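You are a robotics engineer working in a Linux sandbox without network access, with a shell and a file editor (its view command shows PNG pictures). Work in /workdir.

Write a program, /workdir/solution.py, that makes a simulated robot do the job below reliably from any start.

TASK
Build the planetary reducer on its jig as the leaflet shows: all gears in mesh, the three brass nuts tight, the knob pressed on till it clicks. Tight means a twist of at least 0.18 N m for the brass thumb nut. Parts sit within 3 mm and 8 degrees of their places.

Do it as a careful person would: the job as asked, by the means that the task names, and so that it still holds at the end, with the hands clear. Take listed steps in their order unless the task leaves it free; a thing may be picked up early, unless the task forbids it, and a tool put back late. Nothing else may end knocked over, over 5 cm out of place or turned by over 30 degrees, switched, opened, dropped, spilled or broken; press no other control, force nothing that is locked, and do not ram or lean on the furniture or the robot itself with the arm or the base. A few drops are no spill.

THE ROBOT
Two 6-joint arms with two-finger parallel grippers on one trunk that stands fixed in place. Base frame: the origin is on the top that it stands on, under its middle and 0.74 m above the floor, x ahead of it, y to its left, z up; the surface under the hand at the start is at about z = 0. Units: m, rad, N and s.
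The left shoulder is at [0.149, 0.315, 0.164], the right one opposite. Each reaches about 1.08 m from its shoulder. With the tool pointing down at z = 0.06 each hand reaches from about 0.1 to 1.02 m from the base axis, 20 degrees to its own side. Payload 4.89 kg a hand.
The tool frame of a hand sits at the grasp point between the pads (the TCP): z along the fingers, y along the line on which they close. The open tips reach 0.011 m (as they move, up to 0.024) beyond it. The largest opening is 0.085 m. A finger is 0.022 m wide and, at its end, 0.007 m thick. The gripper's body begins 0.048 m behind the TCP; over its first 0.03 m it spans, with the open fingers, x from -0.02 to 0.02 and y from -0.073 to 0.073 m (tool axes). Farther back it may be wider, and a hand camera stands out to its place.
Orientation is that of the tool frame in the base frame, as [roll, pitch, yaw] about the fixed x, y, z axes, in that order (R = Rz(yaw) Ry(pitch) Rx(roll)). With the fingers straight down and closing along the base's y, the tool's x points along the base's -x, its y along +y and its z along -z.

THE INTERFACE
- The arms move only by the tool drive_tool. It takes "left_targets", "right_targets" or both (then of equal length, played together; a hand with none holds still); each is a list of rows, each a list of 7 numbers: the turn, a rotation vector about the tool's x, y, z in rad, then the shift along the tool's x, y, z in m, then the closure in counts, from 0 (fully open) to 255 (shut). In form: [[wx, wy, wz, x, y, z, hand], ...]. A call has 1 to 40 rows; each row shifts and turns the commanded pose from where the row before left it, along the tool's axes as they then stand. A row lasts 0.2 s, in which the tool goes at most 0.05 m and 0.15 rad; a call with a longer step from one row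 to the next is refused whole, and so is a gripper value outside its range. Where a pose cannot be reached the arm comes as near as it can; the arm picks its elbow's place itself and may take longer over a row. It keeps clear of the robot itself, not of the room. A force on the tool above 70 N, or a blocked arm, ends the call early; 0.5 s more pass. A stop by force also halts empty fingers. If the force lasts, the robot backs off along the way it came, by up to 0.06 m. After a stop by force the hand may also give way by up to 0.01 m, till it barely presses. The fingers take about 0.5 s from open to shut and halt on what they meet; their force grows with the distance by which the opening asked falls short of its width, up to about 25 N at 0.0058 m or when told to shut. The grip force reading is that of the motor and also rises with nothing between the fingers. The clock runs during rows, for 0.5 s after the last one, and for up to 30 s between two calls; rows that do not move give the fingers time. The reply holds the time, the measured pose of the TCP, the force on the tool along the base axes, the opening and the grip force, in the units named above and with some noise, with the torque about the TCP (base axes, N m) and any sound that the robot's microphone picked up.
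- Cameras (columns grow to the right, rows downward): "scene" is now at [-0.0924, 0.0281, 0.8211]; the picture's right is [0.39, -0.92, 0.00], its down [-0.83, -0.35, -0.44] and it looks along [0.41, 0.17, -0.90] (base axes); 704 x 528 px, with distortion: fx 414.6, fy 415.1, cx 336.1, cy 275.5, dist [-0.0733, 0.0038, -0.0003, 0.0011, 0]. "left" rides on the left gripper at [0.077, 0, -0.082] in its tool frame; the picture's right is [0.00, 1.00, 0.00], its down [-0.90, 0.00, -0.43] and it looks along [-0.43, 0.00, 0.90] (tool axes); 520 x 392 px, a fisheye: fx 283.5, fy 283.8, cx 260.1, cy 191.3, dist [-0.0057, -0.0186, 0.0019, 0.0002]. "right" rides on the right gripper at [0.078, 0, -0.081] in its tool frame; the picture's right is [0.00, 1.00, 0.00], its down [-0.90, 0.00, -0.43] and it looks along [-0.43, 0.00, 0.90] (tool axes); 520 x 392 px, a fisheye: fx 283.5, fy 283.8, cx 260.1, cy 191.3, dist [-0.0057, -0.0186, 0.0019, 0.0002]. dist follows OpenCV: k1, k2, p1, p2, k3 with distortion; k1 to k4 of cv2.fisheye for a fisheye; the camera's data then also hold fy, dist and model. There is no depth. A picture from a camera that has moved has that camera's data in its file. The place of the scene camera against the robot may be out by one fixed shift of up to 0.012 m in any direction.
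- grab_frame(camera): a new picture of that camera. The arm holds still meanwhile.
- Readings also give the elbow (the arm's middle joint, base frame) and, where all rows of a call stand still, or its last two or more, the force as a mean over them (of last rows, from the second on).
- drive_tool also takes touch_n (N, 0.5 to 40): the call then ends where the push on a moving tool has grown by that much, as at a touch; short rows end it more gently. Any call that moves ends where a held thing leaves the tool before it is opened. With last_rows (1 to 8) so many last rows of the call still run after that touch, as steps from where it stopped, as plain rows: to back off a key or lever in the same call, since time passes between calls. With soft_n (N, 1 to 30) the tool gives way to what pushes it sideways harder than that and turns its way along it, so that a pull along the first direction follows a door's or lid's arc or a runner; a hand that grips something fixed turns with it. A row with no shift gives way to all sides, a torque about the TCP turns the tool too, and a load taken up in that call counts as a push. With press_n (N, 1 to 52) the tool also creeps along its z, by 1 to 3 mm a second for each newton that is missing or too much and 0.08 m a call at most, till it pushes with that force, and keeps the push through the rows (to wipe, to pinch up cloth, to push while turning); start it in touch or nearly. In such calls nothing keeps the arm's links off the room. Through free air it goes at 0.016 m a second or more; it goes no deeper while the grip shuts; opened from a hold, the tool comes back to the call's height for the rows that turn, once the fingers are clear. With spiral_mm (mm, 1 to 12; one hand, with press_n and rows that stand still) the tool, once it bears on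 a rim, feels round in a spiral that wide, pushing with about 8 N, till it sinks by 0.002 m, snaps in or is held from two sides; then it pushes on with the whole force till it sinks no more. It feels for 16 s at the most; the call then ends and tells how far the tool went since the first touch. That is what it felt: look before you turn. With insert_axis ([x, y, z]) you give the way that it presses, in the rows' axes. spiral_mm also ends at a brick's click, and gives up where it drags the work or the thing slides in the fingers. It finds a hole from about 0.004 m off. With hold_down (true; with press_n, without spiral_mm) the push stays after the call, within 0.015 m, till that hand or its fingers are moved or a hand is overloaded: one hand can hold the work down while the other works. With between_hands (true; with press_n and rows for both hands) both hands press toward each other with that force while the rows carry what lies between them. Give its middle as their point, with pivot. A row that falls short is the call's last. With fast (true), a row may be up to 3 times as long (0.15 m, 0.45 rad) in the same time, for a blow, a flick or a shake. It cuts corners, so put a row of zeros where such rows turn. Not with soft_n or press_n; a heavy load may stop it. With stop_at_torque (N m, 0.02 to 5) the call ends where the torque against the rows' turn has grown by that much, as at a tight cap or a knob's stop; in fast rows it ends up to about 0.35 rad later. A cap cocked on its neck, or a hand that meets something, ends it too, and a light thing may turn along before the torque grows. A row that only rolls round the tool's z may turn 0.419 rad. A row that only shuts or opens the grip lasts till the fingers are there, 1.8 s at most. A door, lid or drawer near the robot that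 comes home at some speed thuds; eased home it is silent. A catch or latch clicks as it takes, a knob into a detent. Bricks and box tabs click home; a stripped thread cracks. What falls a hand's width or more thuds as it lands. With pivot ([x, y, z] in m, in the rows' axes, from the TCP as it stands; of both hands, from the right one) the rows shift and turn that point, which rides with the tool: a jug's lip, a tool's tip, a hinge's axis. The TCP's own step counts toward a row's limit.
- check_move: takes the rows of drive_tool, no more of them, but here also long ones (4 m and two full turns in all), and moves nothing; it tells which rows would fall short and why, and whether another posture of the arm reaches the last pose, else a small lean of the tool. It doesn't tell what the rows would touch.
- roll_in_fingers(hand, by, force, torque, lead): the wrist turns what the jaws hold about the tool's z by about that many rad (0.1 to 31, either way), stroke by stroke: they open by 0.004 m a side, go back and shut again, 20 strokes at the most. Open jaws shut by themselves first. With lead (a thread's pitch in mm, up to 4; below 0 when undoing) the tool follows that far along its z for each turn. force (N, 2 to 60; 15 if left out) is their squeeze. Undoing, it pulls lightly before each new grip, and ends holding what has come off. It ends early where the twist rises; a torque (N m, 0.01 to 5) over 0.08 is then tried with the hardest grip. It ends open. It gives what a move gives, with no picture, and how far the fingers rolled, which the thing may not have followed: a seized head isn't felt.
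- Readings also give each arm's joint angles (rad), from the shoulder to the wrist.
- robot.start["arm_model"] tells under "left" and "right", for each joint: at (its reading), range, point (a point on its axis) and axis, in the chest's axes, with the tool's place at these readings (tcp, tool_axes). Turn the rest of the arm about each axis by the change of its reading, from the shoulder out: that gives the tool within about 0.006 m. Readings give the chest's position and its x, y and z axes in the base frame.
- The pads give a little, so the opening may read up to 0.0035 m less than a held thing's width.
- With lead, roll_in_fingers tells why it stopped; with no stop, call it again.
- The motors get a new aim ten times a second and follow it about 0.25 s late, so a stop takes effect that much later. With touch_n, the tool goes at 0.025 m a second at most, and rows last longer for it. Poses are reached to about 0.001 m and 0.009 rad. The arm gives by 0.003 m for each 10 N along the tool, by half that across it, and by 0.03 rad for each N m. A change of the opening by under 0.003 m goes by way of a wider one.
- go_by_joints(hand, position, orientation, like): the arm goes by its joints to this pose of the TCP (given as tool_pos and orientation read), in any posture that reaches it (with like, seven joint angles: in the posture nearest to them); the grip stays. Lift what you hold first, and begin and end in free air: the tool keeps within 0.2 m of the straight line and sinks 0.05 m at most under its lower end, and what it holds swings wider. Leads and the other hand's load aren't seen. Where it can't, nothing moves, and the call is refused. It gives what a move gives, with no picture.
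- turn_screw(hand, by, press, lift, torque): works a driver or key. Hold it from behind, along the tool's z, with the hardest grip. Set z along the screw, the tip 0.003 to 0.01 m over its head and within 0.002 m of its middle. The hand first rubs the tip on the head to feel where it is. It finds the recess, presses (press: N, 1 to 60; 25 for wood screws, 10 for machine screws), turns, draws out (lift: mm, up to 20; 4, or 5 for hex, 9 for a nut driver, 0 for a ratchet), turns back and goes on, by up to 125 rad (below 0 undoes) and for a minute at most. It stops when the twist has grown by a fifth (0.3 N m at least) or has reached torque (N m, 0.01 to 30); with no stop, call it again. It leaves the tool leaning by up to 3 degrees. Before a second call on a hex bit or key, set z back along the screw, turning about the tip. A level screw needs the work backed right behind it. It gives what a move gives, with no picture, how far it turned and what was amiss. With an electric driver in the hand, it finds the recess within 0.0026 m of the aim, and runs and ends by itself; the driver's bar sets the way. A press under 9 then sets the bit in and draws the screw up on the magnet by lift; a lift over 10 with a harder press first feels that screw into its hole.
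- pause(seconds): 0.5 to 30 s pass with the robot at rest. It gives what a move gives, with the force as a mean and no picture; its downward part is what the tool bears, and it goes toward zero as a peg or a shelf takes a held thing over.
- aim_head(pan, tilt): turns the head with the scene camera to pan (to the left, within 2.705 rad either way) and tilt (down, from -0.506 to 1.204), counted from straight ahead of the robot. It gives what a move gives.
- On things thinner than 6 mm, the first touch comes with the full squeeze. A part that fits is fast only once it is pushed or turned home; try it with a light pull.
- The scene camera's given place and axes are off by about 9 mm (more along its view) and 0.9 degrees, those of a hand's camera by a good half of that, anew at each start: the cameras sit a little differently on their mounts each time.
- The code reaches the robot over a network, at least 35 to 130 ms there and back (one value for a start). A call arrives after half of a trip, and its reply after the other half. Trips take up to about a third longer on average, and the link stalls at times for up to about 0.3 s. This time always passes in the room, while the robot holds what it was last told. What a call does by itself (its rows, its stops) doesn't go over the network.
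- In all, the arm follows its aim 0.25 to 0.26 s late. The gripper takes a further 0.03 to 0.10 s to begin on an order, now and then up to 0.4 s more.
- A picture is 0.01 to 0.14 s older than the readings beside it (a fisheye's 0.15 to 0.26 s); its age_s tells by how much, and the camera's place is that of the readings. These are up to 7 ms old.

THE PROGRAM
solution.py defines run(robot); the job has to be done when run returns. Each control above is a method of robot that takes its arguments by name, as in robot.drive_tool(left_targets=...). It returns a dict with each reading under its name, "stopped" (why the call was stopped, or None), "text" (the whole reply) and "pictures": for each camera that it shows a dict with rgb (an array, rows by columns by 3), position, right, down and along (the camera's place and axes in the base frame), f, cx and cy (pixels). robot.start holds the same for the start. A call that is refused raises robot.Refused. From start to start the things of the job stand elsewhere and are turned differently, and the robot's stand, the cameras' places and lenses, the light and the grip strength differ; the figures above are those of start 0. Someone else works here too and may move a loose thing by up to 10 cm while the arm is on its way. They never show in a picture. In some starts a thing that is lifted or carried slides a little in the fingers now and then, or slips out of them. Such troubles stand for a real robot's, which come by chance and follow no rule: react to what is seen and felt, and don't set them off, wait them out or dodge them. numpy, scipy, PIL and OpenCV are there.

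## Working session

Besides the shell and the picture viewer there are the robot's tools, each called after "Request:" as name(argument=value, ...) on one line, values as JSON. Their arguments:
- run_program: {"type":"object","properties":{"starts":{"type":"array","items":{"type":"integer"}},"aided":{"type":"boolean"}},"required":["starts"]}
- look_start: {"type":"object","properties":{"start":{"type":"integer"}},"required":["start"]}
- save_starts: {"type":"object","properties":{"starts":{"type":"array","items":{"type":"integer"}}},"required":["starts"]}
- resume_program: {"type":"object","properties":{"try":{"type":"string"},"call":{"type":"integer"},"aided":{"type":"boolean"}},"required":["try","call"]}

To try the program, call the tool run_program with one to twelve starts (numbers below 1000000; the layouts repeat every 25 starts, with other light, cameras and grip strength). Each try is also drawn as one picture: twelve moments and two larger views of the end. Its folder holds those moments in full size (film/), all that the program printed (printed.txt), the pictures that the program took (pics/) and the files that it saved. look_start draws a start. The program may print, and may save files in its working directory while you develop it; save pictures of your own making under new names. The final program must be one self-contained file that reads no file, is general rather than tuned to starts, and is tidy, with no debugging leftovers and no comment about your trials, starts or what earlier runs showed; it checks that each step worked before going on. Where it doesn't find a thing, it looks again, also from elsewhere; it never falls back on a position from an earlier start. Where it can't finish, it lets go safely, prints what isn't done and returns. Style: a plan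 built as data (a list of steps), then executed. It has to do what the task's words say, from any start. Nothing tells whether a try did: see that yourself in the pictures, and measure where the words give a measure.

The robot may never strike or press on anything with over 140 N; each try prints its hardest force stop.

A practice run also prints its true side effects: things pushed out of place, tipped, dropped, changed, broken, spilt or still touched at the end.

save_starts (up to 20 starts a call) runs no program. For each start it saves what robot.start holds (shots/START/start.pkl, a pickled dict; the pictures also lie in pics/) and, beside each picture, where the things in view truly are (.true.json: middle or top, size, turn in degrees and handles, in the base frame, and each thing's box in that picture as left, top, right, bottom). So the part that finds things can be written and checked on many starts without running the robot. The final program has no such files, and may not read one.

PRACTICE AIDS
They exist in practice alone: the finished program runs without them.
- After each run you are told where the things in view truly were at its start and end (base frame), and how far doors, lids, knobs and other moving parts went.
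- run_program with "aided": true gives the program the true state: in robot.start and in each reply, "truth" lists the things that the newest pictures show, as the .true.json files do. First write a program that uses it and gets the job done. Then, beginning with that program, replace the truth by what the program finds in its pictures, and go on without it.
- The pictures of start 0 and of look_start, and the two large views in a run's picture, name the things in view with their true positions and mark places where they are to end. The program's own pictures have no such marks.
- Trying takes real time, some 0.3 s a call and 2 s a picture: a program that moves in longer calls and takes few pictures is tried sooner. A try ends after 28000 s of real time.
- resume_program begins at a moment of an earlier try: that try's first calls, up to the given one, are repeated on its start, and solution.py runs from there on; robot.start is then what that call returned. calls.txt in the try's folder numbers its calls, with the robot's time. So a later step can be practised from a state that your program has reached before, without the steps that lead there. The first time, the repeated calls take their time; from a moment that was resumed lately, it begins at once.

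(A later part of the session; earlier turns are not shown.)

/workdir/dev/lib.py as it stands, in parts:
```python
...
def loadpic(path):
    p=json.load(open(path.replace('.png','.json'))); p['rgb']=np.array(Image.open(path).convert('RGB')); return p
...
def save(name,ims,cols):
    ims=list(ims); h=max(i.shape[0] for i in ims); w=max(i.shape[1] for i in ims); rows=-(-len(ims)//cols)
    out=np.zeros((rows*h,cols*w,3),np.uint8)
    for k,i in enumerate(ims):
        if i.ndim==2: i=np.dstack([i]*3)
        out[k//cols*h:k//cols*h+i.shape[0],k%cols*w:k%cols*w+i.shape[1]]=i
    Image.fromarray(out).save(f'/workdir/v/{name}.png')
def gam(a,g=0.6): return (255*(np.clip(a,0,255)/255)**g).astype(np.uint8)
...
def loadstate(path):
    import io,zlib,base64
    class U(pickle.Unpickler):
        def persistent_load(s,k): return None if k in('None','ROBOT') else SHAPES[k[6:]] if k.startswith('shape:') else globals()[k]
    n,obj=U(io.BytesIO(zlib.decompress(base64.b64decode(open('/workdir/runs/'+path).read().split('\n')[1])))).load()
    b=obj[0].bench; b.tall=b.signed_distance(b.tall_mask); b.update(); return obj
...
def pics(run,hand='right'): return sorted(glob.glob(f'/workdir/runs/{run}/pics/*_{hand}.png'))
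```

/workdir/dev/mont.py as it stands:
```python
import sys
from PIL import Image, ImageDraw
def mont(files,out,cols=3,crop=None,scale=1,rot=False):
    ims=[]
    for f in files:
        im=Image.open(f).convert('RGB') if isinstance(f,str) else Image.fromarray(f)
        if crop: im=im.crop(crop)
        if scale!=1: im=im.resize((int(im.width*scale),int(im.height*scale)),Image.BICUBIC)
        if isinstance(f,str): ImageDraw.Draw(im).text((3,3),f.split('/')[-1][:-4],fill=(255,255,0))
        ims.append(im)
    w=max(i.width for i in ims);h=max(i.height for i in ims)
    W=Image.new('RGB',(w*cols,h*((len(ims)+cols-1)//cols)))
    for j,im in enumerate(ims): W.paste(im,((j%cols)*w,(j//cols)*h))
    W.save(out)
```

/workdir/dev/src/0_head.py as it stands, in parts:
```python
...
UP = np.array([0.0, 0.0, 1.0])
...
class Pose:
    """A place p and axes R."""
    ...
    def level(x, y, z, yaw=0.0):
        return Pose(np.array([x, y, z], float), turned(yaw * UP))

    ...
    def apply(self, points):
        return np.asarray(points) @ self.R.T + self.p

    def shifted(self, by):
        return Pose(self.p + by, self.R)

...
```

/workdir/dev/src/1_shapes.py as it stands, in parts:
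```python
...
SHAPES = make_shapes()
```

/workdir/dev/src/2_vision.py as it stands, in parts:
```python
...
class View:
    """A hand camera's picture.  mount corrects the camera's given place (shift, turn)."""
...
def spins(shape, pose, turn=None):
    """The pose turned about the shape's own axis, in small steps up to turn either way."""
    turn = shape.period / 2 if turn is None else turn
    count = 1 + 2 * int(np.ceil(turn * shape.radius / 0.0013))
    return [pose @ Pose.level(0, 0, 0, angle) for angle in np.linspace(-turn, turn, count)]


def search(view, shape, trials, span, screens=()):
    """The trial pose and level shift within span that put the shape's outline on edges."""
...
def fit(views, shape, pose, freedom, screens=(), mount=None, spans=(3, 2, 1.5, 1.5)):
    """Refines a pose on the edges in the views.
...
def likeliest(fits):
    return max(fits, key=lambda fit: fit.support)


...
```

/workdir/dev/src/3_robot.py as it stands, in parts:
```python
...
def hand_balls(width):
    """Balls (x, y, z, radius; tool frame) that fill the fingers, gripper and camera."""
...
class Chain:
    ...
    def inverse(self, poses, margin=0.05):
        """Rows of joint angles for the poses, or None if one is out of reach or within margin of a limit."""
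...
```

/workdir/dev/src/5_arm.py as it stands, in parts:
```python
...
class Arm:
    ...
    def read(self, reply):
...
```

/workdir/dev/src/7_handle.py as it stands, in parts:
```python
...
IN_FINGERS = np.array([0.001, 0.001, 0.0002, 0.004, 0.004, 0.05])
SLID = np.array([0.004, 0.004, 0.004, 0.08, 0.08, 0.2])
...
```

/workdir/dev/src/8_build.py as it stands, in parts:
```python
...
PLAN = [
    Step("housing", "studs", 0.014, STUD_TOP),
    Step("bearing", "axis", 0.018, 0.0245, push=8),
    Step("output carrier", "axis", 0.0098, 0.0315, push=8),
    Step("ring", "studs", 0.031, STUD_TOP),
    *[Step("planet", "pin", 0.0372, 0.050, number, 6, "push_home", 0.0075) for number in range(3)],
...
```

Request:
run_program(starts=[0,1,2,3,7,9])

```text
start 0: the program ran to its end; ended at 220 s after 74 calls; force stops 0; side effects: none; picture: runs/023_start0/film.png
truly, at the start (base frame, m): bearing housing middle [0.434, 0.38, 0.009], turned -76.0 degrees; ball bearing middle [0.188, 0.396, 0.007], turned 28.0 degrees; output carrier middle [0.298, 0.29, 0.019], turned -25.0 degrees; middle carrier middle [0.163, -0.136, 0.015], turned -59.0 degrees; sun gear middle [0.282, 0.078, 0.017], turned -20.0 degrees; reducer cover middle [0.518, -0.158, 0.004], turned 139.0 degrees; ring gear middle [0.446, 0.564, 0.01], turned 44.0 degrees; planet gear middle [0.333, -0.105, 0.006], turned 145.0 degrees; planet gear middle [0.103, 0.082, 0.006], turned -35.0 degrees; planet gear middle [0.147, 0.211, 0.006], turned 115.0 degrees; ring gear middle [0.206, 0.562, 0.01], turned -107.0 degrees; planet gear middle [0.199, 0.33, 0.006], turned 167.0 degrees; planet gear middle [0.402, 0.246, 0.006], turned 135.0 degrees; planet gear middle [0.395,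 0.049, 0.006], turned -8.0 degrees; input knob middle [0.134, 0.142, 0.009], turned 52.0 degrees; brass thumb nut middle [0.431, 0.115, 0.008], turned 163.0 degrees
truly, at the end (base frame, m): bearing housing middle [0.289, 0.187, 0.023], turned 30.0 degrees; ball bearing middle [0.188, 0.396, 0.007], turned 28.0 degrees; output carrier middle [0.202, 0.283, 0.018], turned -36.0 degrees; middle carrier middle [0.163, -0.136, 0.015], turned -59.0 degrees; sun gear middle [0.282, 0.078, 0.017], turned -20.0 degrees; reducer cover middle [0.518, -0.158, 0.004], turned 139.0 degrees; ring gear middle [0.446, 0.564, 0.01], turned 44.0 degrees; planet gear middle [0.333, -0.105, 0.006], turned 145.0 degrees; planet gear middle [0.103, 0.082, 0.006], turned -35.0 degrees; planet gear middle [0.147, 0.211, 0.006], turned 115.0 degrees; ring gear middle [0.206, 0.562, 0.01], turned -107.0 degrees; planet gear middle [0.199, 0.33, 0.006], turned 167.0 degrees; planet gear middle [0.402, 0.246, 0.006], turned 135.0 degrees; planet gear middle [0.395, 0.049, 0.006], turned -8.0 degrees; input knob middle [0.134, 0.142, 0.009], turned 52.0 degrees; brass thumb nut middle [0.431, 0.115, 0.008], turned 163.0 degrees
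bearing: neither hand can take the bearing
bearing: neither hand can take the bearing
bearing: neither hand can take the bearing
bearing: neither hand can take the bearing
bearing: neither hand can take the bearing
bearing: neither hand can take the bearing
Stopped: the bearing could not be put in.  Not done: bearing, output carrier, ring, planet, planet, planet, middle carrier, ring, planet, planet, planet, sun, cover, nut, nut, nut, knob.

start 1: the program crashed; ended at 876 s after 434 calls; force stops 0; side effects: pg nut0 is still touched; picture: runs/023_start1/film.png
truly, at the start (base frame, m): bearing housing middle [0.424, 0.307, 0.009], turned -81.0 degrees; ball bearing middle [0.389, 0.161, 0.007], turned -144.0 degrees; output carrier middle [0.206, 0.241, 0.019], turned -43.0 degrees; middle carrier middle [0.438, 0.084, 0.015], turned -178.0 degrees; sun gear middle [0.292, -0.086, 0.017], turned 36.0 degrees; reducer cover middle [0.509, -0.142, 0.004], turned 160.0 degrees; ring gear middle [0.444, 0.536, 0.01], turned 179.0 degrees; planet gear middle [0.307, 0.017, 0.006], turned -82.0 degrees; planet gear middle [0.278, 0.093, 0.006], turned -170.0 degrees; planet gear middle [0.101, -0.119, 0.006], turned -68.0 degrees; ring gear middle [0.253, 0.564, 0.01], turned -22.0 degrees; planet gear middle [0.127, 0.08, 0.006], turned 169.0 degrees; planet gear middle [0.328, 0.095, 0.006], turned 41.0 degrees; planet gear middle [0.199, 0.014, 0.006], turned 127.0 degrees; input knob middle [0.191, 0.103, 0.009], turned -40.0 degrees; brass thumb nut middle [0.331, 0.275, 0.008], turned -139.0 degrees
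truly, at the end (base frame, m): bearing housing middle [0.289, 0.187, 0.023], turned 30.0 degrees; output carrier middle [0.293, 0.18, 0.029], turned -120.0 degrees; middle carrier middle [0.293, 0.18, 0.052], turned 120.0 degrees; sun gear middle [0.294, 0.18, 0.072], turned 153.0 degrees; reducer cover middle [0.289, 0.174, 0.073], turned 150.0 degrees; ring gear middle [0.301, 0.18, 0.06], turned -90.0 degrees; planet gear middle [0.281, 0.159, 0.043], turned -120.0 degrees; planet gear middle [0.281, 0.159, 0.062], turned -92.0 degrees; ring gear middle [0.289, 0.187, 0.041], turned 30.0 degrees; planet gear middle [0.281, 0.201, 0.062], turned 179.0 degrees; planet gear middle [0.281, 0.201, 0.043], turned 29.0 degrees; planet gear middle [0.317, 0.18, 0.062], turned 120.0 degrees; input knob middle [0.191, 0.103, 0.009], turned -40.0 degrees; brass thumb nut middle [0.345, 0.18, 0.09], turned -177.0 degrees; brass thumb nut middle [0.199, 0.408, 0.008], turned -150.0 degrees; brass thumb nut middle [0.46, 0.193, 0.008], turned -91.0 degrees
Traceback (most recent call last):
  File "solution.py", line 1722, in run
    builder.carry_out(to_do[0])
    ~~~~~~~~~~~~~~~~~^^^^^^^^^^
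  File "solution.py", line 1695, in carry_out
    getattr(self, step.finish)(step, seat)
    ~~~~~~~~~~~~~~~~~~~~~~~~~~^^^^^^^^^^^^
  File "solution.py", line 1650, in screw_down
    arm.read(self.robot.roll_in_fingers(hand="right", by=31, force=15, torque=NUT_TORQUE, lead=NUT_PITCH))
             ^^^^^^^^^^
AttributeError: 'Builder' object has no attribute 'robot'

start 2: the program ran to its end; ended at 255 s after 93 calls; force stops 0; side effects: none; picture: runs/023_start2/film.png
truly, at the start (base frame, m): bearing housing middle [0.434, 0.154, 0.009], turned -99.0 degrees; ball bearing middle [0.31, -0.096, 0.007], turned -154.0 degrees; output carrier middle [0.156, 0.307, 0.019], turned 70.0 degrees; middle carrier middle [0.174, 0.057, 0.015], turned -33.0 degrees; sun gear middle [0.262, -0.029, 0.017], turned -62.0 degrees; reducer cover middle [0.508, -0.255, 0.004], turned 109.0 degrees; ring gear middle [0.472, 0.458, 0.01], turned -36.0 degrees; planet gear middle [0.154, 0.156, 0.006], turned 135.0 degrees; planet gear middle [0.326, -0.256, 0.006], turned -141.0 degrees; planet gear middle [0.119, -0.16, 0.006], turned -11.0 degrees; ring gear middle [0.202, 0.443, 0.01], turned 40.0 degrees; planet gear middle [0.437, 0.039, 0.006], turned -138.0 degrees; planet gear middle [0.203, -0.148, 0.006], turned -63.0 degrees; planet gear middle [0.155, -0.035, 0.006], turned 36.0 degrees; input knob middle [0.071, -0.06, 0.009], turned 91.0 degrees; brass thumb nut middle [0.39, -0.086, 0.008], turned 22.0 degrees
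truly, at the end (base frame, m): bearing housing middle [0.289, 0.086, 0.023], turned 30.0 degrees; ball bearing middle [0.293, 0.08, 0.025], turned 174.0 degrees; output carrier middle [0.156, 0.307, 0.019], turned 70.0 degrees; middle carrier middle [0.174, 0.057, 0.015], turned -33.0 degrees; sun gear middle [0.262, -0.029, 0.017], turned -62.0 degrees; reducer cover middle [0.508, -0.255, 0.004], turned 109.0 degrees; ring gear middle [0.472, 0.458, 0.01], turned -36.0 degrees; planet gear middle [0.154, 0.156, 0.006], turned 135.0 degrees; planet gear middle [0.326, -0.256, 0.006], turned -141.0 degrees; planet gear middle [0.119, -0.16, 0.006], turned -11.0 degrees; ring gear middle [0.202, 0.443, 0.01], turned 40.0 degrees; planet gear middle [0.437, 0.039, 0.006], turned -138.0 degrees; planet gear middle [0.203, -0.148, 0.006], turned -63.0 degrees; planet gear middle [0.155, -0.035, 0.006], turned 36.0 degrees; input knob middle [0.071, -0.06, 0.009], turned 91.0 degrees; brass thumb nut middle [0.39, -0.086, 0.008], turned 22.0 degrees
output carrier: neither hand can take the output carrier
output carrier: neither hand can take the output carrier
output carrier: neither hand can take the output carrier
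output carrier: neither hand can take the output carrier
output carrier: neither hand can take the output carrier
output carrier: neither hand can take the output carrier
Stopped: the output carrier could not be put in.  Not done: output carrier, ring, planet, planet, planet, middle carrier, ring, planet, planet, planet, sun, cover, nut, nut, nut, knob.

start 3: the program ran to its end; ended at 456 s after 166 calls; force stops 0; side effects: none; picture: runs/023_start3/film.png
truly, at the start (base frame, m): bearing housing middle [0.422, 0.492, 0.009], turned -86.0 degrees; ball bearing middle [0.157, 0.21, 0.007], turned -35.0 degrees; output carrier middle [0.297, 0.701, 0.019], turned -171.0 degrees; middle carrier middle [0.026, 0.204, 0.015], turned 121.0 degrees; sun gear middle [0.313, 0.412, 0.017], turned 31.0 degrees; reducer cover middle [0.517, -0.017, 0.004], turned 73.0 degrees; ring gear middle [0.462, 0.663, 0.01], turned -159.0 degrees; planet gear middle [0.188, 0.039, 0.006], turned -145.0 degrees; planet gear middle [0.182, 0.409, 0.006], turned 125.0 degrees; planet gear middle [0.369, 0.038, 0.006], turned -17.0 degrees; ring gear middle [0.162, 0.57, 0.01], turned 111.0 degrees; planet gear middle [0.358, 0.233, 0.006], turned -172.0 degrees; planet gear middle [0.428, 0.273, 0.006], turned -137.0 degrees; planet gear middle [0.467, 0.16, 0.006], turned -44.0 degrees; input knob middle [0.267, 0.229, 0.009], turned 13.0 degrees; brass thumb nut middle [0.438, 0.353, 0.008], turned 43.0 degrees
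truly, at the end (base frame, m): bearing housing middle [0.289, 0.337, 0.023], turned 30.0 degrees; output carrier middle [0.293, 0.33, 0.029], turned -119.0 degrees; middle carrier middle [0.026, 0.204, 0.015], turned 121.0 degrees; sun gear middle [0.313, 0.412, 0.017], turned 31.0 degrees; reducer cover middle [0.517, -0.017, 0.004], turned 73.0 degrees; ring gear middle [0.462, 0.663, 0.01], turned -159.0 degrees; planet gear middle [0.188, 0.039, 0.006], turned -145.0 degrees; planet gear middle [0.182, 0.409, 0.006], turned 125.0 degrees; planet gear middle [0.369, 0.038, 0.006], turned -17.0 degrees; ring gear middle [0.162, 0.57, 0.01], turned 111.0 degrees; planet gear middle [0.358, 0.233, 0.006], turned -172.0 degrees; planet gear middle [0.428, 0.273, 0.006], turned -137.0 degrees; planet gear middle [0.467, 0.16, 0.006], turned -44.0 degrees; input knob middle [0.267, 0.229, 0.009], turned 13.0 degrees; brass thumb nut middle [0.438, 0.353, 0.008], turned 43.0 degrees; brass thumb nut middle [0.364, 0.143, 0.008], turned -139.0 degrees
ring: neither hand can take the ring
ring: neither hand can take the ring
ring: neither hand can take the ring
ring: neither hand can take the ring
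ring: neither hand can take the ring
ring: neither hand can take the ring
Stopped: the ring could not be put in.  Not done: ring, planet, planet, planet, middle carrier, ring, planet, planet, planet, sun, cover, nut, nut, nut, knob.

start 7: the program ran to its end; ended at 539 s after 253 calls; force stops 0; side effects: none; picture: runs/023_start7/film.png
truly, at the start (base frame, m): bearing housing middle [0.419, 0.248, 0.009], turned 155.0 degrees; ball bearing middle [0.188, 0.145, 0.007], turned -128.0 degrees; output carrier middle [0.109, 0.036, 0.019], turned 161.0 degrees; middle carrier middle [0.358, -0.304, 0.015], turned -1.0 degrees; sun gear middle [0.435, 0.088, 0.017], turned -108.0 degrees; reducer cover middle [0.422, -0.183, 0.004], turned 135.0 degrees; ring gear middle [0.533, 0.439, 0.01], turned -83.0 degrees; planet gear middle [0.388, 0.007, 0.006], turned -36.0 degrees; planet gear middle [0.313, -0.17, 0.006], turned -161.0 degrees; planet gear middle [0.457, 0.008, 0.006], turned 124.0 degrees; ring gear middle [0.282, 0.417, 0.01], turned -108.0 degrees; planet gear middle [0.255, -0.168, 0.006], turned 66.0 degrees; planet gear middle [0.428, -0.293, 0.006], turned 10.0 degrees; planet gear middle [0.246, -0.271, 0.006], turned -4.0 degrees; input knob middle [0.182, -0.062, 0.009], turned -138.0 degrees; brass thumb nut middle [0.297, 0.177, 0.008], turned -95.0 degrees
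truly, at the end (base frame, m): bearing housing middle [0.301, 0.08, 0.023], turned -90.0 degrees; output carrier middle [0.293, 0.08, 0.029], turned 0.0 degrees; middle carrier middle [0.358, -0.304, 0.015], turned -1.0 degrees; sun gear middle [0.435, 0.088, 0.017], turned -108.0 degrees; reducer cover middle [0.422, -0.183, 0.004], turned 135.0 degrees; ring gear middle [0.3, 0.08, 0.06], turned -90.0 degrees; planet gear middle [0.388, 0.007, 0.006], turned -36.0 degrees; planet gear middle [0.313, -0.17, 0.006], turned -161.0 degrees; planet gear middle [0.457, 0.008, 0.006], turned 124.0 degrees; ring gear middle [0.3, 0.08, 0.041], turned -90.0 degrees; planet gear middle [0.255, -0.168, 0.006], turned 66.0 degrees; planet gear middle [0.428, -0.293, 0.006], turned 10.0 degrees; planet gear middle [0.246, -0.271, 0.006], turned -4.0 degrees; input knob middle [0.182, -0.062, 0.009], turned -138.0 degrees; brass thumb nut middle [0.297, 0.177, 0.008], turned -95.0 degrees; brass thumb nut middle [0.18, 0.044, 0.008], turned -95.0 degrees
ring: the part slipped out of the fingers
ring: the part slipped out of the fingers
ring: the ring does not go in
Stopped: the right arm has no clear way to [0.142 0.12  0.079].  Not done: ring, planet, planet, planet, middle carrier, ring, planet, planet, planet, sun, cover, nut, nut, nut, knob.

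start 9: the program ran to its end; ended at 272 s after 99 calls; force stops 0; side effects: none; picture: runs/023_start9/film.png
truly, at the start (base frame, m): bearing housing middle [0.432, 0.376, 0.009], turned -88.0 degrees; ball bearing middle [0.253, 0.014, 0.007], turned -46.0 degrees; output carrier middle [0.243, 0.365, 0.018], turned 75.0 degrees; middle carrier middle [0.334, 0.037, 0.015], turned -156.0 degrees; sun gear middle [0.263, 0.069, 0.017], turned -15.0 degrees; reducer cover middle [0.551, -0.135, 0.004], turned 135.0 degrees; ring gear middle [0.49, 0.571, 0.01], turned -29.0 degrees; planet gear middle [0.198, 0.188, 0.006], turned 17.0 degrees; planet gear middle [0.187, -0.011, 0.006], turned 77.0 degrees; planet gear middle [0.079, 0.022, 0.006], turned 90.0 degrees; ring gear middle [0.225, 0.505, 0.01], turned 49.0 degrees; planet gear middle [0.254, -0.206, 0.006], turned 1.0 degrees; planet gear middle [0.337, -0.085, 0.006], turned -138.0 degrees; planet gear middle [0.405, 0.027, 0.006], turned 14.0 degrees; input knob middle [0.224, 0.273, 0.009], turned 175.0 degrees; brass thumb nut middle [0.414, 0.156, 0.008], turned -9.0 degrees
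truly, at the end (base frame, m): bearing housing middle [0.301, 0.179, 0.023], turned -90.0 degrees; ball bearing middle [0.294, 0.179, 0.025], turned -17.0 degrees; output carrier middle [0.243, 0.365, 0.018], turned 75.0 degrees; middle carrier middle [0.334, 0.037, 0.015], turned -156.0 degrees; sun gear middle [0.263, 0.069, 0.017], turned -15.0 degrees; reducer cover middle [0.551, -0.135, 0.004], turned 135.0 degrees; ring gear middle [0.49, 0.571, 0.01], turned -29.0 degrees; planet gear middle [0.198, 0.188, 0.006], turned 17.0 degrees; planet gear middle [0.187, -0.011, 0.006], turned 77.0 degrees; planet gear middle [0.079, 0.022, 0.006], turned 90.0 degrees; ring gear middle [0.225, 0.505, 0.01], turned 49.0 degrees; planet gear middle [0.254, -0.206, 0.006], turned 1.0 degrees; planet gear middle [0.337, -0.085, 0.006], turned -138.0 degrees; planet gear middle [0.405, 0.027, 0.006], turned 14.0 degrees; input knob middle [0.224, 0.273, 0.009], turned 175.0 degrees; brass thumb nut middle [0.414, 0.156, 0.008], turned -9.0 degrees
output carrier: neither hand can take the output carrier
output carrier: neither hand can take the output carrier
output carrier: neither hand can take the output carrier
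output carrier: neither hand can take the output carrier
output carrier: neither hand can take the output carrier
output carrier: neither hand can take the output carrier
Stopped: the output carrier could not be put in.  Not done: output carrier, ring, planet, planet, planet, middle carrier, ring, planet, planet, planet, sun, cover, nut, nut, nut, knob.
```

```bash
cd /workdir; for k in 0 1 2 3 7 9; do echo "== $k"; grep checkpoint runs/023_start$k/log.txt | tail -1; grep -h "bias" runs/023_start$k/log.txt | tr '\n' ' '; done; echo; grep "^   #" runs/023_start1/log.txt | grep -v "in hand\|examine\|checkpoint\|hold merit\|grip\|pressed" | sed 's/^ *# //; s/  */ /g' | tr '\n' ';' | sed 's/STEP/\nSTEP/g' | cut -c1-330; dev/lg 023_start7 'STEP 3' 200 170 | grep -B3 -A3 "TROUBLE\|GAVE" | cut -c1-230
```

```text
== 0
   # checkpoint 1 real 209
   # bias [-0.0827 -0.4099  0.    ]    # bias [0.7452 0.0218 0.    ] == 1
   # checkpoint 14 real 1269
   # bias [ 0.653  -0.0685  0.    ]    # bias [-0.4935  0.8304  0.    ] == 2
   # checkpoint 2 real 227
   # bias [-0.3346 -0.3656  0.    ]    # bias [ 0.7143 -0.179   0.    ] == 3
   # checkpoint 3 real 414
   # bias [-0.1475 -0.5634  0.    ]    # bias [0.7009 0.107  0.    ] == 7
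   # checkpoint 3 real 274
   # bias [-0.5811 -0.0336  0.    ]    # bias [ 0.64 -1.03  0.  ] == 9
   # checkpoint 2 real 235
   # bias [-0.3262 -0.1869  0.    ]    # bias [ 0.93 -0.39  0.  ] 
calib right [-3.1 6.3 15.7 0.2 -4.7 7.8] [0.2937 0.1801 0. ] 0. 0.83 [0.85 0.85 0.91 0.84];bias [ 0.653 -0.0685 0. ];calib left [ -4.8 -3. 0.2 -5.3 7.4 -10.9] [0.2925 0.181 0. ] 0. 0.76 [0.9 0.76 0.87];bias [-0.4935 0.8304 0. ];
STEP 0 housing;aimed [ 0.02 -0.04 73.33] -0.32;in [ 0.1188 -0.1394 -0.0703] -0.32;check 0.93 [ 0.1067 -0.2784 0.1245] [ 0.1464 -0.2246];
STEP 1 bearing;aimed [0.66 0.22 8.11] -0.46;in [ 0.0104 0.3484 -0.1903] -0.46;check 0.9 [-0.6066 -0.2499 0.0645] [0.0978 0.004 ];
STEP 2 output carrier;aimed [ 0.42 -0.03 23.54] -0.15;in [0.2983 0.4357 0.235 ] -0.15;check 0.87 [0.5805 0.5303 0.0337] [0.162 0.2271];
STEP 3 ring;aimed [-0.17 0.24 56.18] 0.11;in [-0.0911 0.2054 0.2561] 0.11;check 0.84 [-0.2831 -0.1882 0.1843] [0.1622 0.2383];
STEP 4 planet;aimed [-0.42 -0.36 14.24] 0.15;in [-0.29 -0.52 4.84] 0.03;top 48.91 [ 0.3 -1.1 4.5];check 0.98 [-0.2896 -0.2537 0.0196] [0.0155 0.1383];carrier turn 0.16;
STEP 5 planet;aimed [-0.22 0.23 14.59] 0.33;in [-0.22 0.33 5.79] 0.33;top 48.81 [-1.6 -1.7 7.5];check 0.94 [-0.2625 0.0968 0.046 ] [ 0.02 -2.27];carrier turn 1.29;
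STEP 6 planet;aimed [ 0.1 0.12 14.53] 0.37;in [0.1 0.12 5.63] 0.37;top 48.61 [ 0.2 -0.5 4.4];check 0.94 [-0.5406 0.3187 0.0222] [0.03 2.42];carrier turn 0.08;
STEP 7 middle carrier;aimed [ 0.37 0.48 13.45] 0.02;in [0.5345 0.3119 0.3484] 0.02;check 0.8 [0.383 0.6692 0.2814] [ 0.1099 -0.1275];
STEP 8 ring;aimed [ 0.18 0.13 36.89] 0.14;in [-0.0014 0.1093 0.2878] 0.14;check 0.73 [-0.4614 0.1107 0.1864] [0.0531 0.3332];
STEP 9 planet;aimed [ 0.6 0.34 14.58] 0.39;in [0.93 0.69 4.68] 0.39;top 67.51 [ 0. -0.4 4.1];check 0.98 [0.8634 0.3524 0.0346] [0.0261 0.2932];carrier turn 0.05;
STEP 10 planet;aimed [-0.29 -0.09 14.36] -0.24;in [0.04 0.44 5.46] -0.24;top 67.51 [-0.9 -0.2 4. ];check 0.98 [-0.1581 0.2225 -0.0012] [ 0.0452 -0.3175];carrier turn 0.2;
STEP 11 planet;aimed [-0.48 -0.21 15.19] -0.01;in [-0.23 0.02 6.39] -0.01;top 67.61 [-1. -1.2 4.2];check 0.96 [-0.5949 0.1448 0.0298] [ 0.03 -1.31];carrier turn 0.86;
STEP 12 sun;aimed [ 0.42 0.48 14.03] -0.16;in [ 0.6522 0.5482 -0.7723] -0.16;check 0.82 [ 0.4759 -0.0196 0.0023] [ 0.1042 -0.3896];
STEP 13 cover;aimed [ 0.57 0.08 23.05] -0.22;in [0.071 0.475 0.4527] -0.22;check 0.94 [-0.0656 0.756 -0.0528] [0.1494 0.0402];
STEP 14 nut;aimed [-0.44 -0.15 10.2 ] -0.06;in [0.09 0.35 6.1 ] -0.06;
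155 t352.3 {3 P3.0} p[320.2 53.6 70.8] o[-0.5 -135.5] F[1.15 -15.65 2.41] T[-0.39 -0.02 0.04] w0.0106 
 # felt 0 0 0 36.25 [ 1. -15.8 2. ] [-0.39 -0.02 0.04]
156 t354.5 {8 S} p[318.2 57.6 127.4] o[0.3 -135.4] F[0.3 0.3 0.3] T[0.02 0.02 -0.02] w0.0 stopped in row 8: the held thing left the tool
 # TROUBLE the part slipped out of the fingers
157 t355.5 {1} p[318.2 57.6 127.4] o[0.3 -135.4] F[0.0 -0.01 -0.01] T[0.0 0.02 0.03] w0.0206 
158 t357.0 {5 S} p[318.4 57.4 160.4] o[0.3 -135.4] F[-0.3 0.1 -0.3] T[-0.01 0.01 -0.02] w0.0206 
159 t359.7 {10} p[280.6 72.0 203.5] o[0.0 -135.0] F[-0.16 0.13 0.14] T[0.0 0.02 0.07] w0.0206 
--
 # grip ring 0.01 [ 0.09 38.07 33.24] [ 0. 38.6 33.3]
187 t420.2 {6 S} p[448.7 251.6 78.5] o[0.0 -138.3] F[0.4 -0.1 0.8] T[0.01 0.01 0.0] w0.0 
188 t420.9 {2} p[448.7 251.6 78.4] o[0.0 -138.3] F[0.28 -0.37 0.12] T[-0.01 0.01 0.01] w0.0 stopped in row 2: the held thing left the tool
 # TROUBLE the part slipped out of the fingers
189 t421.9 {1} p[448.7 251.6 78.3] o[0.0 -138.3] F[0.02 -0.09 0.09] T[-0.02 0.0 0.04] w0.0211 
190 t424.6 {11 S} p[448.5 251.1 159.6] o[0.0 -138.3] F[-0.2 -0.1 0.7] T[-0.02 -0.04 -0.01] w0.0211 
191 t427.3 {10} p[411.6 267.0 204.1] o[0.1 -135.1] F[-0.35 -0.03 0.14] T[0.0 -0.02 0.0] w0.0211 
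```

```bash
cd /workdir && dev/lg 023_start7 'STEP 3' 75 175 | sed 's/ T\[[^]]*\]//' | grep -v "^[0-9]* t[0-9.]* {3 P3.0}" | cut -c1-150
```

```text
 # STEP 3 ring
102 t259.2 {20} p[285.0 440.4 89.9] o[0.0 -112.5] F[-0.29 0.23 -0.23] w0.0676 
 # examine ring 1. [0.275 0.4184 0. ] {'ring': 0.91} [0.2736 0.4187 0. ] [-17.53 0. ]
 # hold merit 0.01
104 t264.1 {1} p[285.0 440.4 89.8] o[0.0 -112.5] F[-0.27 -0.25 0.1] w0.0208 
105 t267.4 {14} p[291.0 384.6 78.4] o[0.0 -152.4] F[0.09 0.02 -0.14] w0.0208 
 # examine ring 1. [0.2736 0.4187 0. ] {'ring': 0.94} [0.2733 0.4188 0. ] [-17.47 0. ]
107 t271.1 {10 t6 S} p[293.0 384.3 44.7] o[0.0 -152.4] F[0.4 0.1 0.2] w0.0208 
108 t272.4 {4 t4 S} p[291.0 384.4 33.9] o[0.0 -152.4] F[-0.4 0.4 0.1] w0.0208 
109 t273.4 {1} p[291.0 384.5 34.0] o[0.0 -152.4] F[-0.09 -0.01 0.33] w0.0106 
 # grip ring 0.01 [-0.77 38.29 34.06] [-0. 38.6 33.3]
110 t275.2 {6 S} p[291.0 383.8 79.1] o[0.0 -152.4] F[-0.4 -0.4 -1.0] w0.0106 
111 t276.2 {2} p[291.1 383.8 79.0] o[0.0 -152.4] F[-0.14 0.04 -0.77] w0.0106 
 # in hand 0.93 [-0.4355 0.5979 -0.0274] [-0.2622 -0.3971 -0.0289]
 # in hand 0.93 [-0.4398 0.6024 -0.0215] [-0.2663 -0.3996 -0.0297]
 # in hand 0.94 [-0.5604 0.6501 0.0381] [-0.3675 -0.6612 -0.015 ]
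113 t280.8 {18} p[320.2 53.9 140.1] o[-0.3 -135.1] F[0.03 -0.17 -0.62] w0.0106 
 # in hand 0.38 [ 1.32 -0.61 0.02] [ 0.0178 -0.1304 -0.6669]
 # in hand 0.39 [ 2.02 -2.26 0.16] [-0.03 -0.02 1.64]
 # in hand 0.55 [-0.09 -1.2 3.91] [ 0.67 -1.89 1.12]
115 t283.1 {6 t6 S} p[319.7 52.4 123.9] o[-0.4 -135.6] F[0.1 0.4 -1.0] w0.0106 stopped in row 6: touch
 # aimed [-0.48 -0.29 58.63] 0.01
116 t287.7 {20 P3.0} p[319.7 52.1 104.5] o[-0.4 -135.5] F[0.06 -0.37 -0.29] w0.0106 
 # pressed 70.23 [-0.7 0. -0.9]
117 t292.3 {20 P3.0} p[319.6 52.1 83.1] o[-0.4 -135.6] F[0.03 -0.16 -0.42] w0.0106 
 # pressed 48.83 [-1.1 -0.2 0. ]
118 t296.2 {17 P3.0} p[319.5 52.4 71.0] o[-0.3 -135.5] F[-0.4 -0.16 0.55] w0.0106 
 # pressed 36.73 [-0.6 0.1 3.4]
119 t298.2 {7 P3.0} p[319.4 52.3 71.1] o[-0.3 -135.6] F[-0.66 -0.16 2.26] w0.0106 
 # pressed 36.83 [0.5 0. 1.4]
 # felt 1 0 0 37.29 [-3. -0.2 1.8] [0. 0.02 0.08]
 # felt 0 1 0 37.14 [-3.7 -5.3 1.9] [-0.04 0.03 0.09]
 # felt -1 0 0 36.66 [-2. -5.1 1.7] [-0.09 0.03 0.08]
 # felt 0 -1 0 36.74 [-2.4 -2.5 3.8] [-0.11 0.06 0.08]
 # felt 1 -1 0 36.99 [-3.7 -0.1 2.8] [-0.08 0.1 0.09]
 # felt 1 1 0 36.99 [-6.8 -1.6 1.6] [-0.03 0.1 0.12]
 # felt -1 1 0 36.84 [-4.2 -5.2 3.5] [-0.06 0.06 0.12]
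 # felt -1 -1 0 36.84 [-3.4 -2.7 2.4] [-0.11 0.09 0.09]
 # felt 0 0 0 36.7 [-0.8 -3.2 4. ] [-0.13 0.07 0.08]
 # felt 2 0 0 36.91 [-5.8 -1.9 2.4] [-0.06 0.07 0.07]
 # felt 0 2 0 36.84 [-7. -9. 5.] [-0.1 0.11 0.07]
 # felt -2 0 0 36.62 [-2. -9.3 3.2] [-0.13 0.07 0.05]
 # felt 0 -2 0 36.74 [-2.7 -2.6 1.8] [-0.15 0.13 0.07]
 # felt 0 0 0 36.74 [-3.1 -3. 2.7] [-0.13 0.1 0.05]
134 t316.5 {8 S} p[319.9 53.3 134.0] o[-0.4 -135.6] F[0.0 -0.7 0.4] w0.0106 
135 t318.9 {9} p[320.7 52.1 139.3] o[-0.4 -135.6] F[0.11 -0.04 -0.66] w0.0106 
 # in hand 0.37 [ 0.2252 -0.6358 0.0292] [-0.0549 -0.1193 0.1046]
 # in hand 0.44 [ 1.78 -3.86 0.04] [ 0.03 0.1 -3.28]
 # in hand 0.44 [ 1.83 -3.8 0.2 ] [-0.37 0.68 -3.51]
137 t320.9 {6 t6 S} p[319.4 52.6 123.9] o[-0.4 -135.6] F[0.5 -0.4 -0.4] w0.0106 stopped in row 6: touch
 # aimed [-0.49 -0.7 58.61] -0.09
138 t325.5 {20 P3.0} p[319.7 52.2 106.3] o[-0.4 -135.6] F[0.16 -0.49 -0.14] w0.0106 
 # pressed 72.01 [-0.3 0.3 -0.4]
139 t330.0 {20 P3.0} p[319.5 52.0 84.7] o[-0.4 -135.6] F[0.03 -0.12 -0.44] w0.0106 
 # pressed 50.41 [ 0.5 -1.2 -1.5]
140 t334.2 {18 P3.0} p[319.3 52.2 70.9] o[-0.3 -135.5] F[-0.36 -0.34 0.51] w0.0106 
 # pressed 36.61 [-0.2 -1.1 3.3]
141 t336.1 {7 P3.0} p[319.3 52.1 70.9] o[-0.3 -135.6] F[-0.64 -0.33 2.03] w0.0106 
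 # pressed 36.61 [ 0.2 -0.2 -0.1]
 # felt 1 0 0 36.79 [-3. -3.9 1.9] [-0.02 0.03 0.12]
```

```bash
cd /workdir && ls runs/023_start7/pics | grep -c png; ls runs/023_start7/pics | grep "^11[0-9].*png\|^13[0-9].*png" | tr '\n' ' '; cat > dev/e1.py <<'E'
from lib import *
B,k=loadstate('023_start7/state_3.b64')
P='/workdir/runs/023_start7/pics/%03d_right.png'
ims=[gam(loadpic(P%n)['rgb'].astype(float),0.6)[100:392,60:460] for n in (112,114,136)]
save('a',ims,3)
E
dev/py e1.py
```

```text
51
112_right.png 115_right.png 131_right.png 137_right.png Traceback (most recent call last):
  File "/workdir/dev/e1.py", line 4, in <module>
    ims=[gam(loadpic(P%n)['rgb'].astype(float),0.6)[100:392,60:460] for n in (112,114,136)]
             ~~~~~~~^^^^^
  File "/workdir/dev/lib.py", line 7, in loadpic
    p=json.load(open(path.replace('.png','.json'))); p['rgb']=np.array(Image.open(path).convert('RGB')); return p
                ~~~~^^^^^^^^^^^^^^^^^^^^^^^^^^^^^^
FileNotFoundError: [Errno 2] No such file or directory: '/workdir/runs/023_start7/pics/114_right.json'
```

View /workdir/v/a.png

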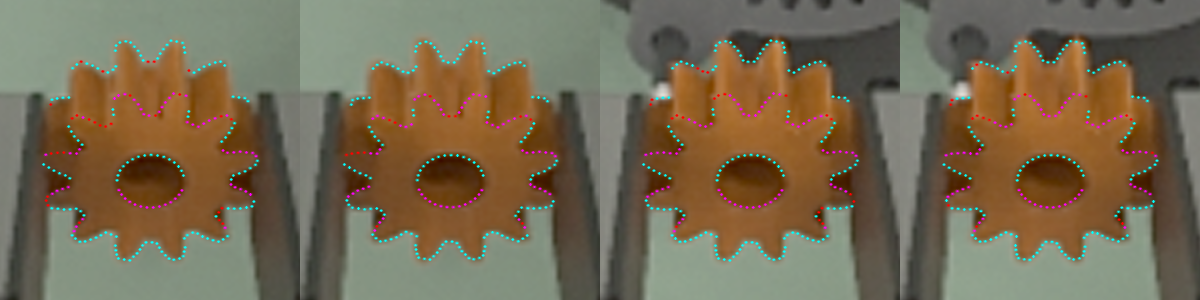

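```bash
cd /workdir && cat >> dev/lib.py <<'E'
import re
def runviews(run,B=None):
    """call number -> View (mount, bias from a checkpoint of that run)"""
    L=open(f'/workdir/runs/{run}/log.txt').read().split('\n')
    if B is None: B=loadstate(run+'/'+os.path.basename(sorted(glob.glob(f'/workdir/runs/{run}/state_*'))[0]))[0]
    last={}; out={}; shots={'left':[],'right':[]}; step=None; kind=None
    for i,l in enumerate(L):
        if '# STEP' in l: step=int(l.split()[2])
        m=re.search(r' p\[(.*?)\] o\[(.*?)\].* w([0-9.]+)',l)
        if m and not l.startswith(' '):
            h='left' if 'left' in l.split(' p[')[0] else 'right'
            last[h]=(Pose(np.array([float(x) for x in m.group(1).split()])/1000+getattr(B,h).bias,Rotation.from_euler('xyz',np.radians([float(x) for x in m.group(2).split()])).as_matrix()),float(m.group(3)))
        m=re.match(r'(\d+) pic (left|right)',l)
        if m: shots[m.group(2)].append((int(m.group(1)),last.get(m.group(2)),step,L[i+1]))
    class Lazy(dict):
        def __getitem__(s,n):
            h,path,(tool,w),step,nxt=dict.__getitem__(s,n); b=hand_balls(w); b[:,:3]=tool.apply(b[:,:3])
            v=View(loadpic(path),getattr(B,h).mount,tool,b); v.hand,v.width,v.step,v.next=h,w,step,nxt; return v
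    out=Lazy()
    for h in shots:
        for (n,t,step,nxt),path in zip(shots[h],pics(run,h)[-len(shots[h]):] if shots[h] else []): out[n]=(h,path,t,step,nxt)
    return B,out
E
cat > dev/e1.py <<'E'
from lib import *
B,V=runviews('023_start7')
save('a',[gam(V[n].rgb,0.6)[40:392,60:460] for n in (112,114,136)],3)
E
dev/py e1.py
```

```text
(no output)
```

View /workdir/v/a.png

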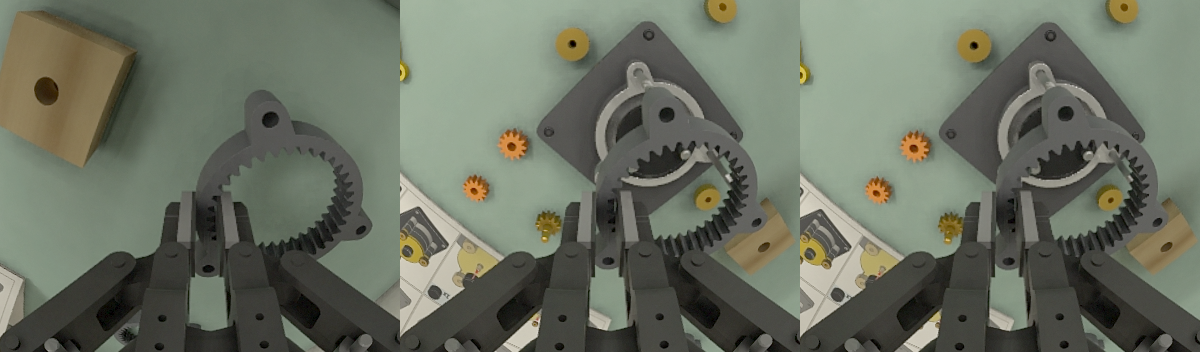

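```bash
cd /workdir && cat > dev/e1.py <<'E'
from lib import *
def locate(view,shape,expected):
    firm=fit([view],shape,expected,IN_FINGERS)
    starts=[search(view,shape,spins(shape,expected.shifted(-d*UP),min(shape.period/2,0.06)),0.004) for d in (0,0.003,0.006,0.009)]
    loose=likeliest(fit([view],shape,s,SLID) for s in starts)
    down=likeliest(fit([view],shape,expected.shifted(-d*UP),np.array([.0005,.0005,.001,.01,.01,.03])) for d in np.arange(0,0.0101,0.002))
    return firm,loose,down
for run in ('023_start7','023_start1'):
    B,V=runviews(run); L=open(f'/workdir/runs/{run}/log.txt').read().split('\n')
    for n in sorted(V):
        if 'in hand' not in dict.__getitem__(V,n)[-1]: continue
        v=V[n]; kind=PLAN[v.step].kind; shape=SHAPES[kind]
        i=next(i for i,l in enumerate(L) if l.startswith(f'{n} pic'))
        gi=max(j for j in range(i) if '# grip' in L[j]); first=not any('in hand' in l for l in L[gi:i])
        if first:
            ei=max(j for j in range(gi) if '# examine' in L[j]); a=re.findall(r'\[([^\]]*)\]',L[ei]); p=[float(x) for x in a[-2].split()]; yaw=np.radians(float(a[-1].split()[0]))
            m=re.search(r' p\[(.*?)\] o\[(.*?)\]',L[gi-1]); T=Pose(np.array([float(x) for x in m.group(1).split()])/1000+getattr(B,v.hand).bias,Rotation.from_euler('xyz',np.radians([float(x) for x in m.group(2).split()])).as_matrix())
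            held=T.inverse()@Pose.level(*p,yaw); held.p[1]=float(re.findall(r'\[([^\]]*)\]',L[gi])[-1].split()[1])/1000
        t=time.time(); e=v.tool@held; F=locate(v,shape,e)
        if run.endswith('7') and v.step<3: held=v.tool.inverse()@F[0].pose; continue
        print(n,kind[:6],*[f"| {f.support:.2f} {np.round((v.tool.inverse()@f.pose).p*1000-held.p*1000,1)} {np.degrees(f.pose.tilt):.1f}" for f in F],f'{time.time()-t:.1f}s')
        if F[0].support>0.7: held=v.tool.inverse()@F[0].pose
E
dev/py e1.py | sed 's/  */ /g'
```

```text
112 ring | 0.93 [-0.5 0.6 -0. ] 0.5 | 0.93 [-0.6 0.7 0. ] 0.7 | 0.93 [-0.5 0.6 -0. ] 0.6 0.7s
114 ring | 0.37 [ 1.3 -0.7 0. ] 0.3 | 0.87 [-0.1 -0.1 6.2] 0.5 | 0.87 [-0.1 -0. 6.2] 0.5 0.8s
136 ring | 0.28 [ 0.1 0.3 -0. ] 0.1 | 0.91 [-0.2 -0.2 6. ] 1.0 | 0.90 [-0.2 -0.2 6.1] 0.9 0.7s
171 ring | 0.90 [-0.6 0.1 -0.1] 0.3 | 0.94 [-0.7 0.1 -0.2] 0.6 | 0.94 [-0.7 0.1 -0.2] 0.5 0.9s
173 ring | 0.94 [0.5 0.4 0.1] 0.6 | 0.94 [0.5 0.4 0.1] 0.7 | 0.94 [0.5 0.4 0.2] 0.7 0.8s
203 ring | 0.93 [-0.6 0.3 0.3] 0.4 | 0.93 [-0.8 0.4 0.5] 0.8 | 0.93 [-0.8 0.4 0.5] 0.6 0.7s
205 ring | 0.87 [ 0.1 -0.1 -0.1] 0.2 | 0.88 [ 0.1 -0.1 -0.2] 0.3 | 0.88 [ 0.1 -0.1 -0.1] 0.3 0.8s
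227 ring | 0.85 [-0.1 0. -0.2] 0.6 | 0.88 [-0.1 0.1 -0.2] 0.8 | 0.87 [-0.1 0. -0.2] 0.7 0.8s
45 housin | 0.81 [ 0.4 0.4 -0.1] 0.1 | 0.81 [ 0.4 0.4 -0.1] 0.1 | 0.82 [ 0.4 0.4 -0.1] 0.1 0.9s
47 housin | 0.92 [ 0.2 0.3 -0.2] 0.2 | 0.92 [ 0.3 0.3 -0.3] 0.2 | 0.92 [ 0.2 0.3 -0.2] 0.2 1.1s
69 bearin | 0.80 [-0.2 0.2 0.1] 0.2 | 0.91 [-0.9 0.4 0.8] 1.7 | 0.85 [-0.7 0.3 0.6] 0.9 0.5s
71 bearin | 0.85 [-0.4 -0. -0. ] 0.3 | 0.89 [-0.8 -0. 0.3] 1.3 | 0.87 [-0.5 -0. -0. ] 0.7 0.4s
92 output | 0.80 [0.4 0.3 0.1] 0.4 | 0.82 [0.5 0.5 0.1] 0.8 | 0.80 [0.4 0.4 0.2] 0.6 0.6s
94 output | 0.79 [-0.2 0.1 -0. ] 0.2 | 0.80 [ 0.1 0.3 -0.3] 0.7 | 0.79 [-0. 0.2 -0.2] 0.5 0.6s
114 ring | 0.80 [-0.5 0.1 -0.3] 0.4 | 0.86 [-0.5 0.1 -0.5] 0.6 | 0.86 [-0.4 0.1 -0.5] 0.5 1.4s
116 ring | 0.89 [0.2 0.2 0.2] 0.3 | 0.89 [0.1 0.2 0.3] 0.4 | 0.89 [0.1 0.2 0.3] 0.4 0.9s
132 ring | 0.86 [-0.7 0.3 0.1] 0.4 | 0.86 [-0.8 0.3 0.2] 0.8 | 0.88 [-0.8 0.3 0.2] 0.6 0.8s
134 ring | 0.84 [-0. 0. -0.2] 0.3 | 0.85 [ 0. 0. -0.3] 0.4 | 0.85 [ 0. 0. -0.3] 0.3 0.8s
155 planet | 0.88 [-0.3 0.5 0.1] 0.1 | 0.92 [-1.4 0.5 1.4] 1.1 | 0.93 [-0.9 0.5 0.9] 0.2 0.4s
157 planet | 0.90 [0.5 0. 0.2] 0.2 | 0.89 [-0.3 0. 1.3] 0.3 | 0.90 [-0.3 0. 1.3] 0.2 0.4s
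181 planet | 0.92 [-0.4 0.4 0.1] 0.1 | 0.97 [-1.2 0.3 0.9] 1.4 | 0.94 [-0.8 0.4 0.6] 0.4 0.4s
183 planet | 0.91 [0. 0.1 0.1] 0.2 | 0.94 [-1.1 0.1 1.7] 0.6 | 0.95 [-0.5 0.1 0.9] 0.3 0.4s
208 planet | 0.89 [-0.4 0.4 0.2] 0.0 | 0.95 [-1.9 0.3 2.1] 0.6 | 0.96 [-1.1 0.4 1.1] 0.2 0.5s
210 planet | 0.95 [-0.1 -0.5 -0. ] 0.2 | 0.96 [-0.2 -0.5 0. ] 0.6 | 0.95 [-0.1 -0.5 -0. ] 0.1 0.4s
234 middle | 0.83 [ 0.1 0.4 -0.2] 0.3 | 0.84 [ 0.2 0.6 -0.3] 0.9 | 0.84 [ 0.1 0.5 -0.2] 0.7 0.6s
236 middle | 0.78 [ 0.4 0. -0.5] 0.3 | 0.83 [ 0.8 0.1 -0.9] 0.9 | 0.81 [ 0.6 0.1 -0.8] 0.6 0.6s
255 ring | 0.87 [-0.4 -0.4 -0.1] 0.4 | 0.90 [-0.5 -0.5 -0.1] 0.7 | 0.89 [-0.5 -0.4 -0.1] 0.6 0.8s
259 ring | 0.87 [-0. -0.2 0.2] 0.5 | 0.87 [-0.1 -0.2 0.3] 0.6 | 0.87 [-0.1 -0.2 0.3] 0.6 0.8s
276 ring | 0.87 [-0.6 0.4 -0.1] 0.3 | 0.89 [-0.7 0.4 -0.1] 0.5 | 0.89 [-0.7 0.4 -0.1] 0.5 0.8s
278 ring | 0.86 [ 0.1 -0. -0. ] 0.3 | 0.86 [ 0.1 -0. -0. ] 0.3 | 0.86 [ 0.1 -0. 0. ] 0.3 0.8s
299 planet | 0.86 [-0.5 0.6 0.2] 0.0 | 0.97 [-2. 0.7 2.2] 0.5 | 0.95 [-1.2 0.6 1.3] 0.1 0.4s
301 planet | 0.93 [ 0.1 -0.2 0.1] 0.4 | 0.92 [-0.8 -0.1 1.5] 0.6 | 0.93 [-0.3 -0.2 0.8] 0.5 0.4s
326 planet | 0.88 [0. 0.2 0.2] 0.0 | 0.92 [-1.5 0.2 2.2] 0.5 | 0.92 [-0.6 0.2 1.1] 0.1 0.4s
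328 planet | 0.93 [-0.1 0.3 0.1] 0.5 | 0.95 [-0.6 0.3 0.8] 0.9 | 0.95 [-0.3 0.3 0.4] 0.5 0.4s
351 planet | 0.90 [-0.3 0.6 0.2] 0.0 | 0.96 [-1.6 0.7 1.9] 0.3 | 0.95 [-1. 0.6 1.2] 0.2 0.4s
353 planet | 0.91 [ 0.2 -0.5 -0.1] 0.3 | 0.93 [ 0.4 -0.5 -0.5] 1.1 | 0.93 [ 0.2 -0.5 -0.2] 0.5 0.4s
384 sun | 0.76 [-0.9 0.2 0.1] 0.2 | 0.80 [-1.1 0.3 -0. ] 1.5 | 0.79 [-0.9 0.2 -0. ] 0.7 0.4s
386 sun | 0.70 [0.3 0.3 0.1] 0.4 | 0.73 [ 0.3 0.3 -0.6] 1.8 | 0.69 [-0. 0.3 0.4] 0.6 0.4s
405 cover | 0.87 [-1. 0. 0.] 0.2 | 0.88 [-1.1 0.1 0.1] 0.4 | 0.89 [-0.7 0. -0.2] 0.4 0.4s
407 cover | 0.87 [ 0.9 -0. 0.1] 0.1 | 0.85 [ 1.4 -0. -0.2] 0.3 | 0.84 [0. 0. 0.9] 0.5 0.5s
428 nut | 0.87 [0.4 0.5 0.1] 0.1 | 0.91 [-0.2 0.5 0.8] 0.5 | 0.91 [-0.3 0.5 1.1] 0.3 0.3s
430 nut | 0.91 [-1. -0.2 0.1] 0.2 | 0.91 [-1.3 -0.1 0.4] 1.1 | 0.87 [-0.8 -0.1 -0.1] 0.2 0.4s
```

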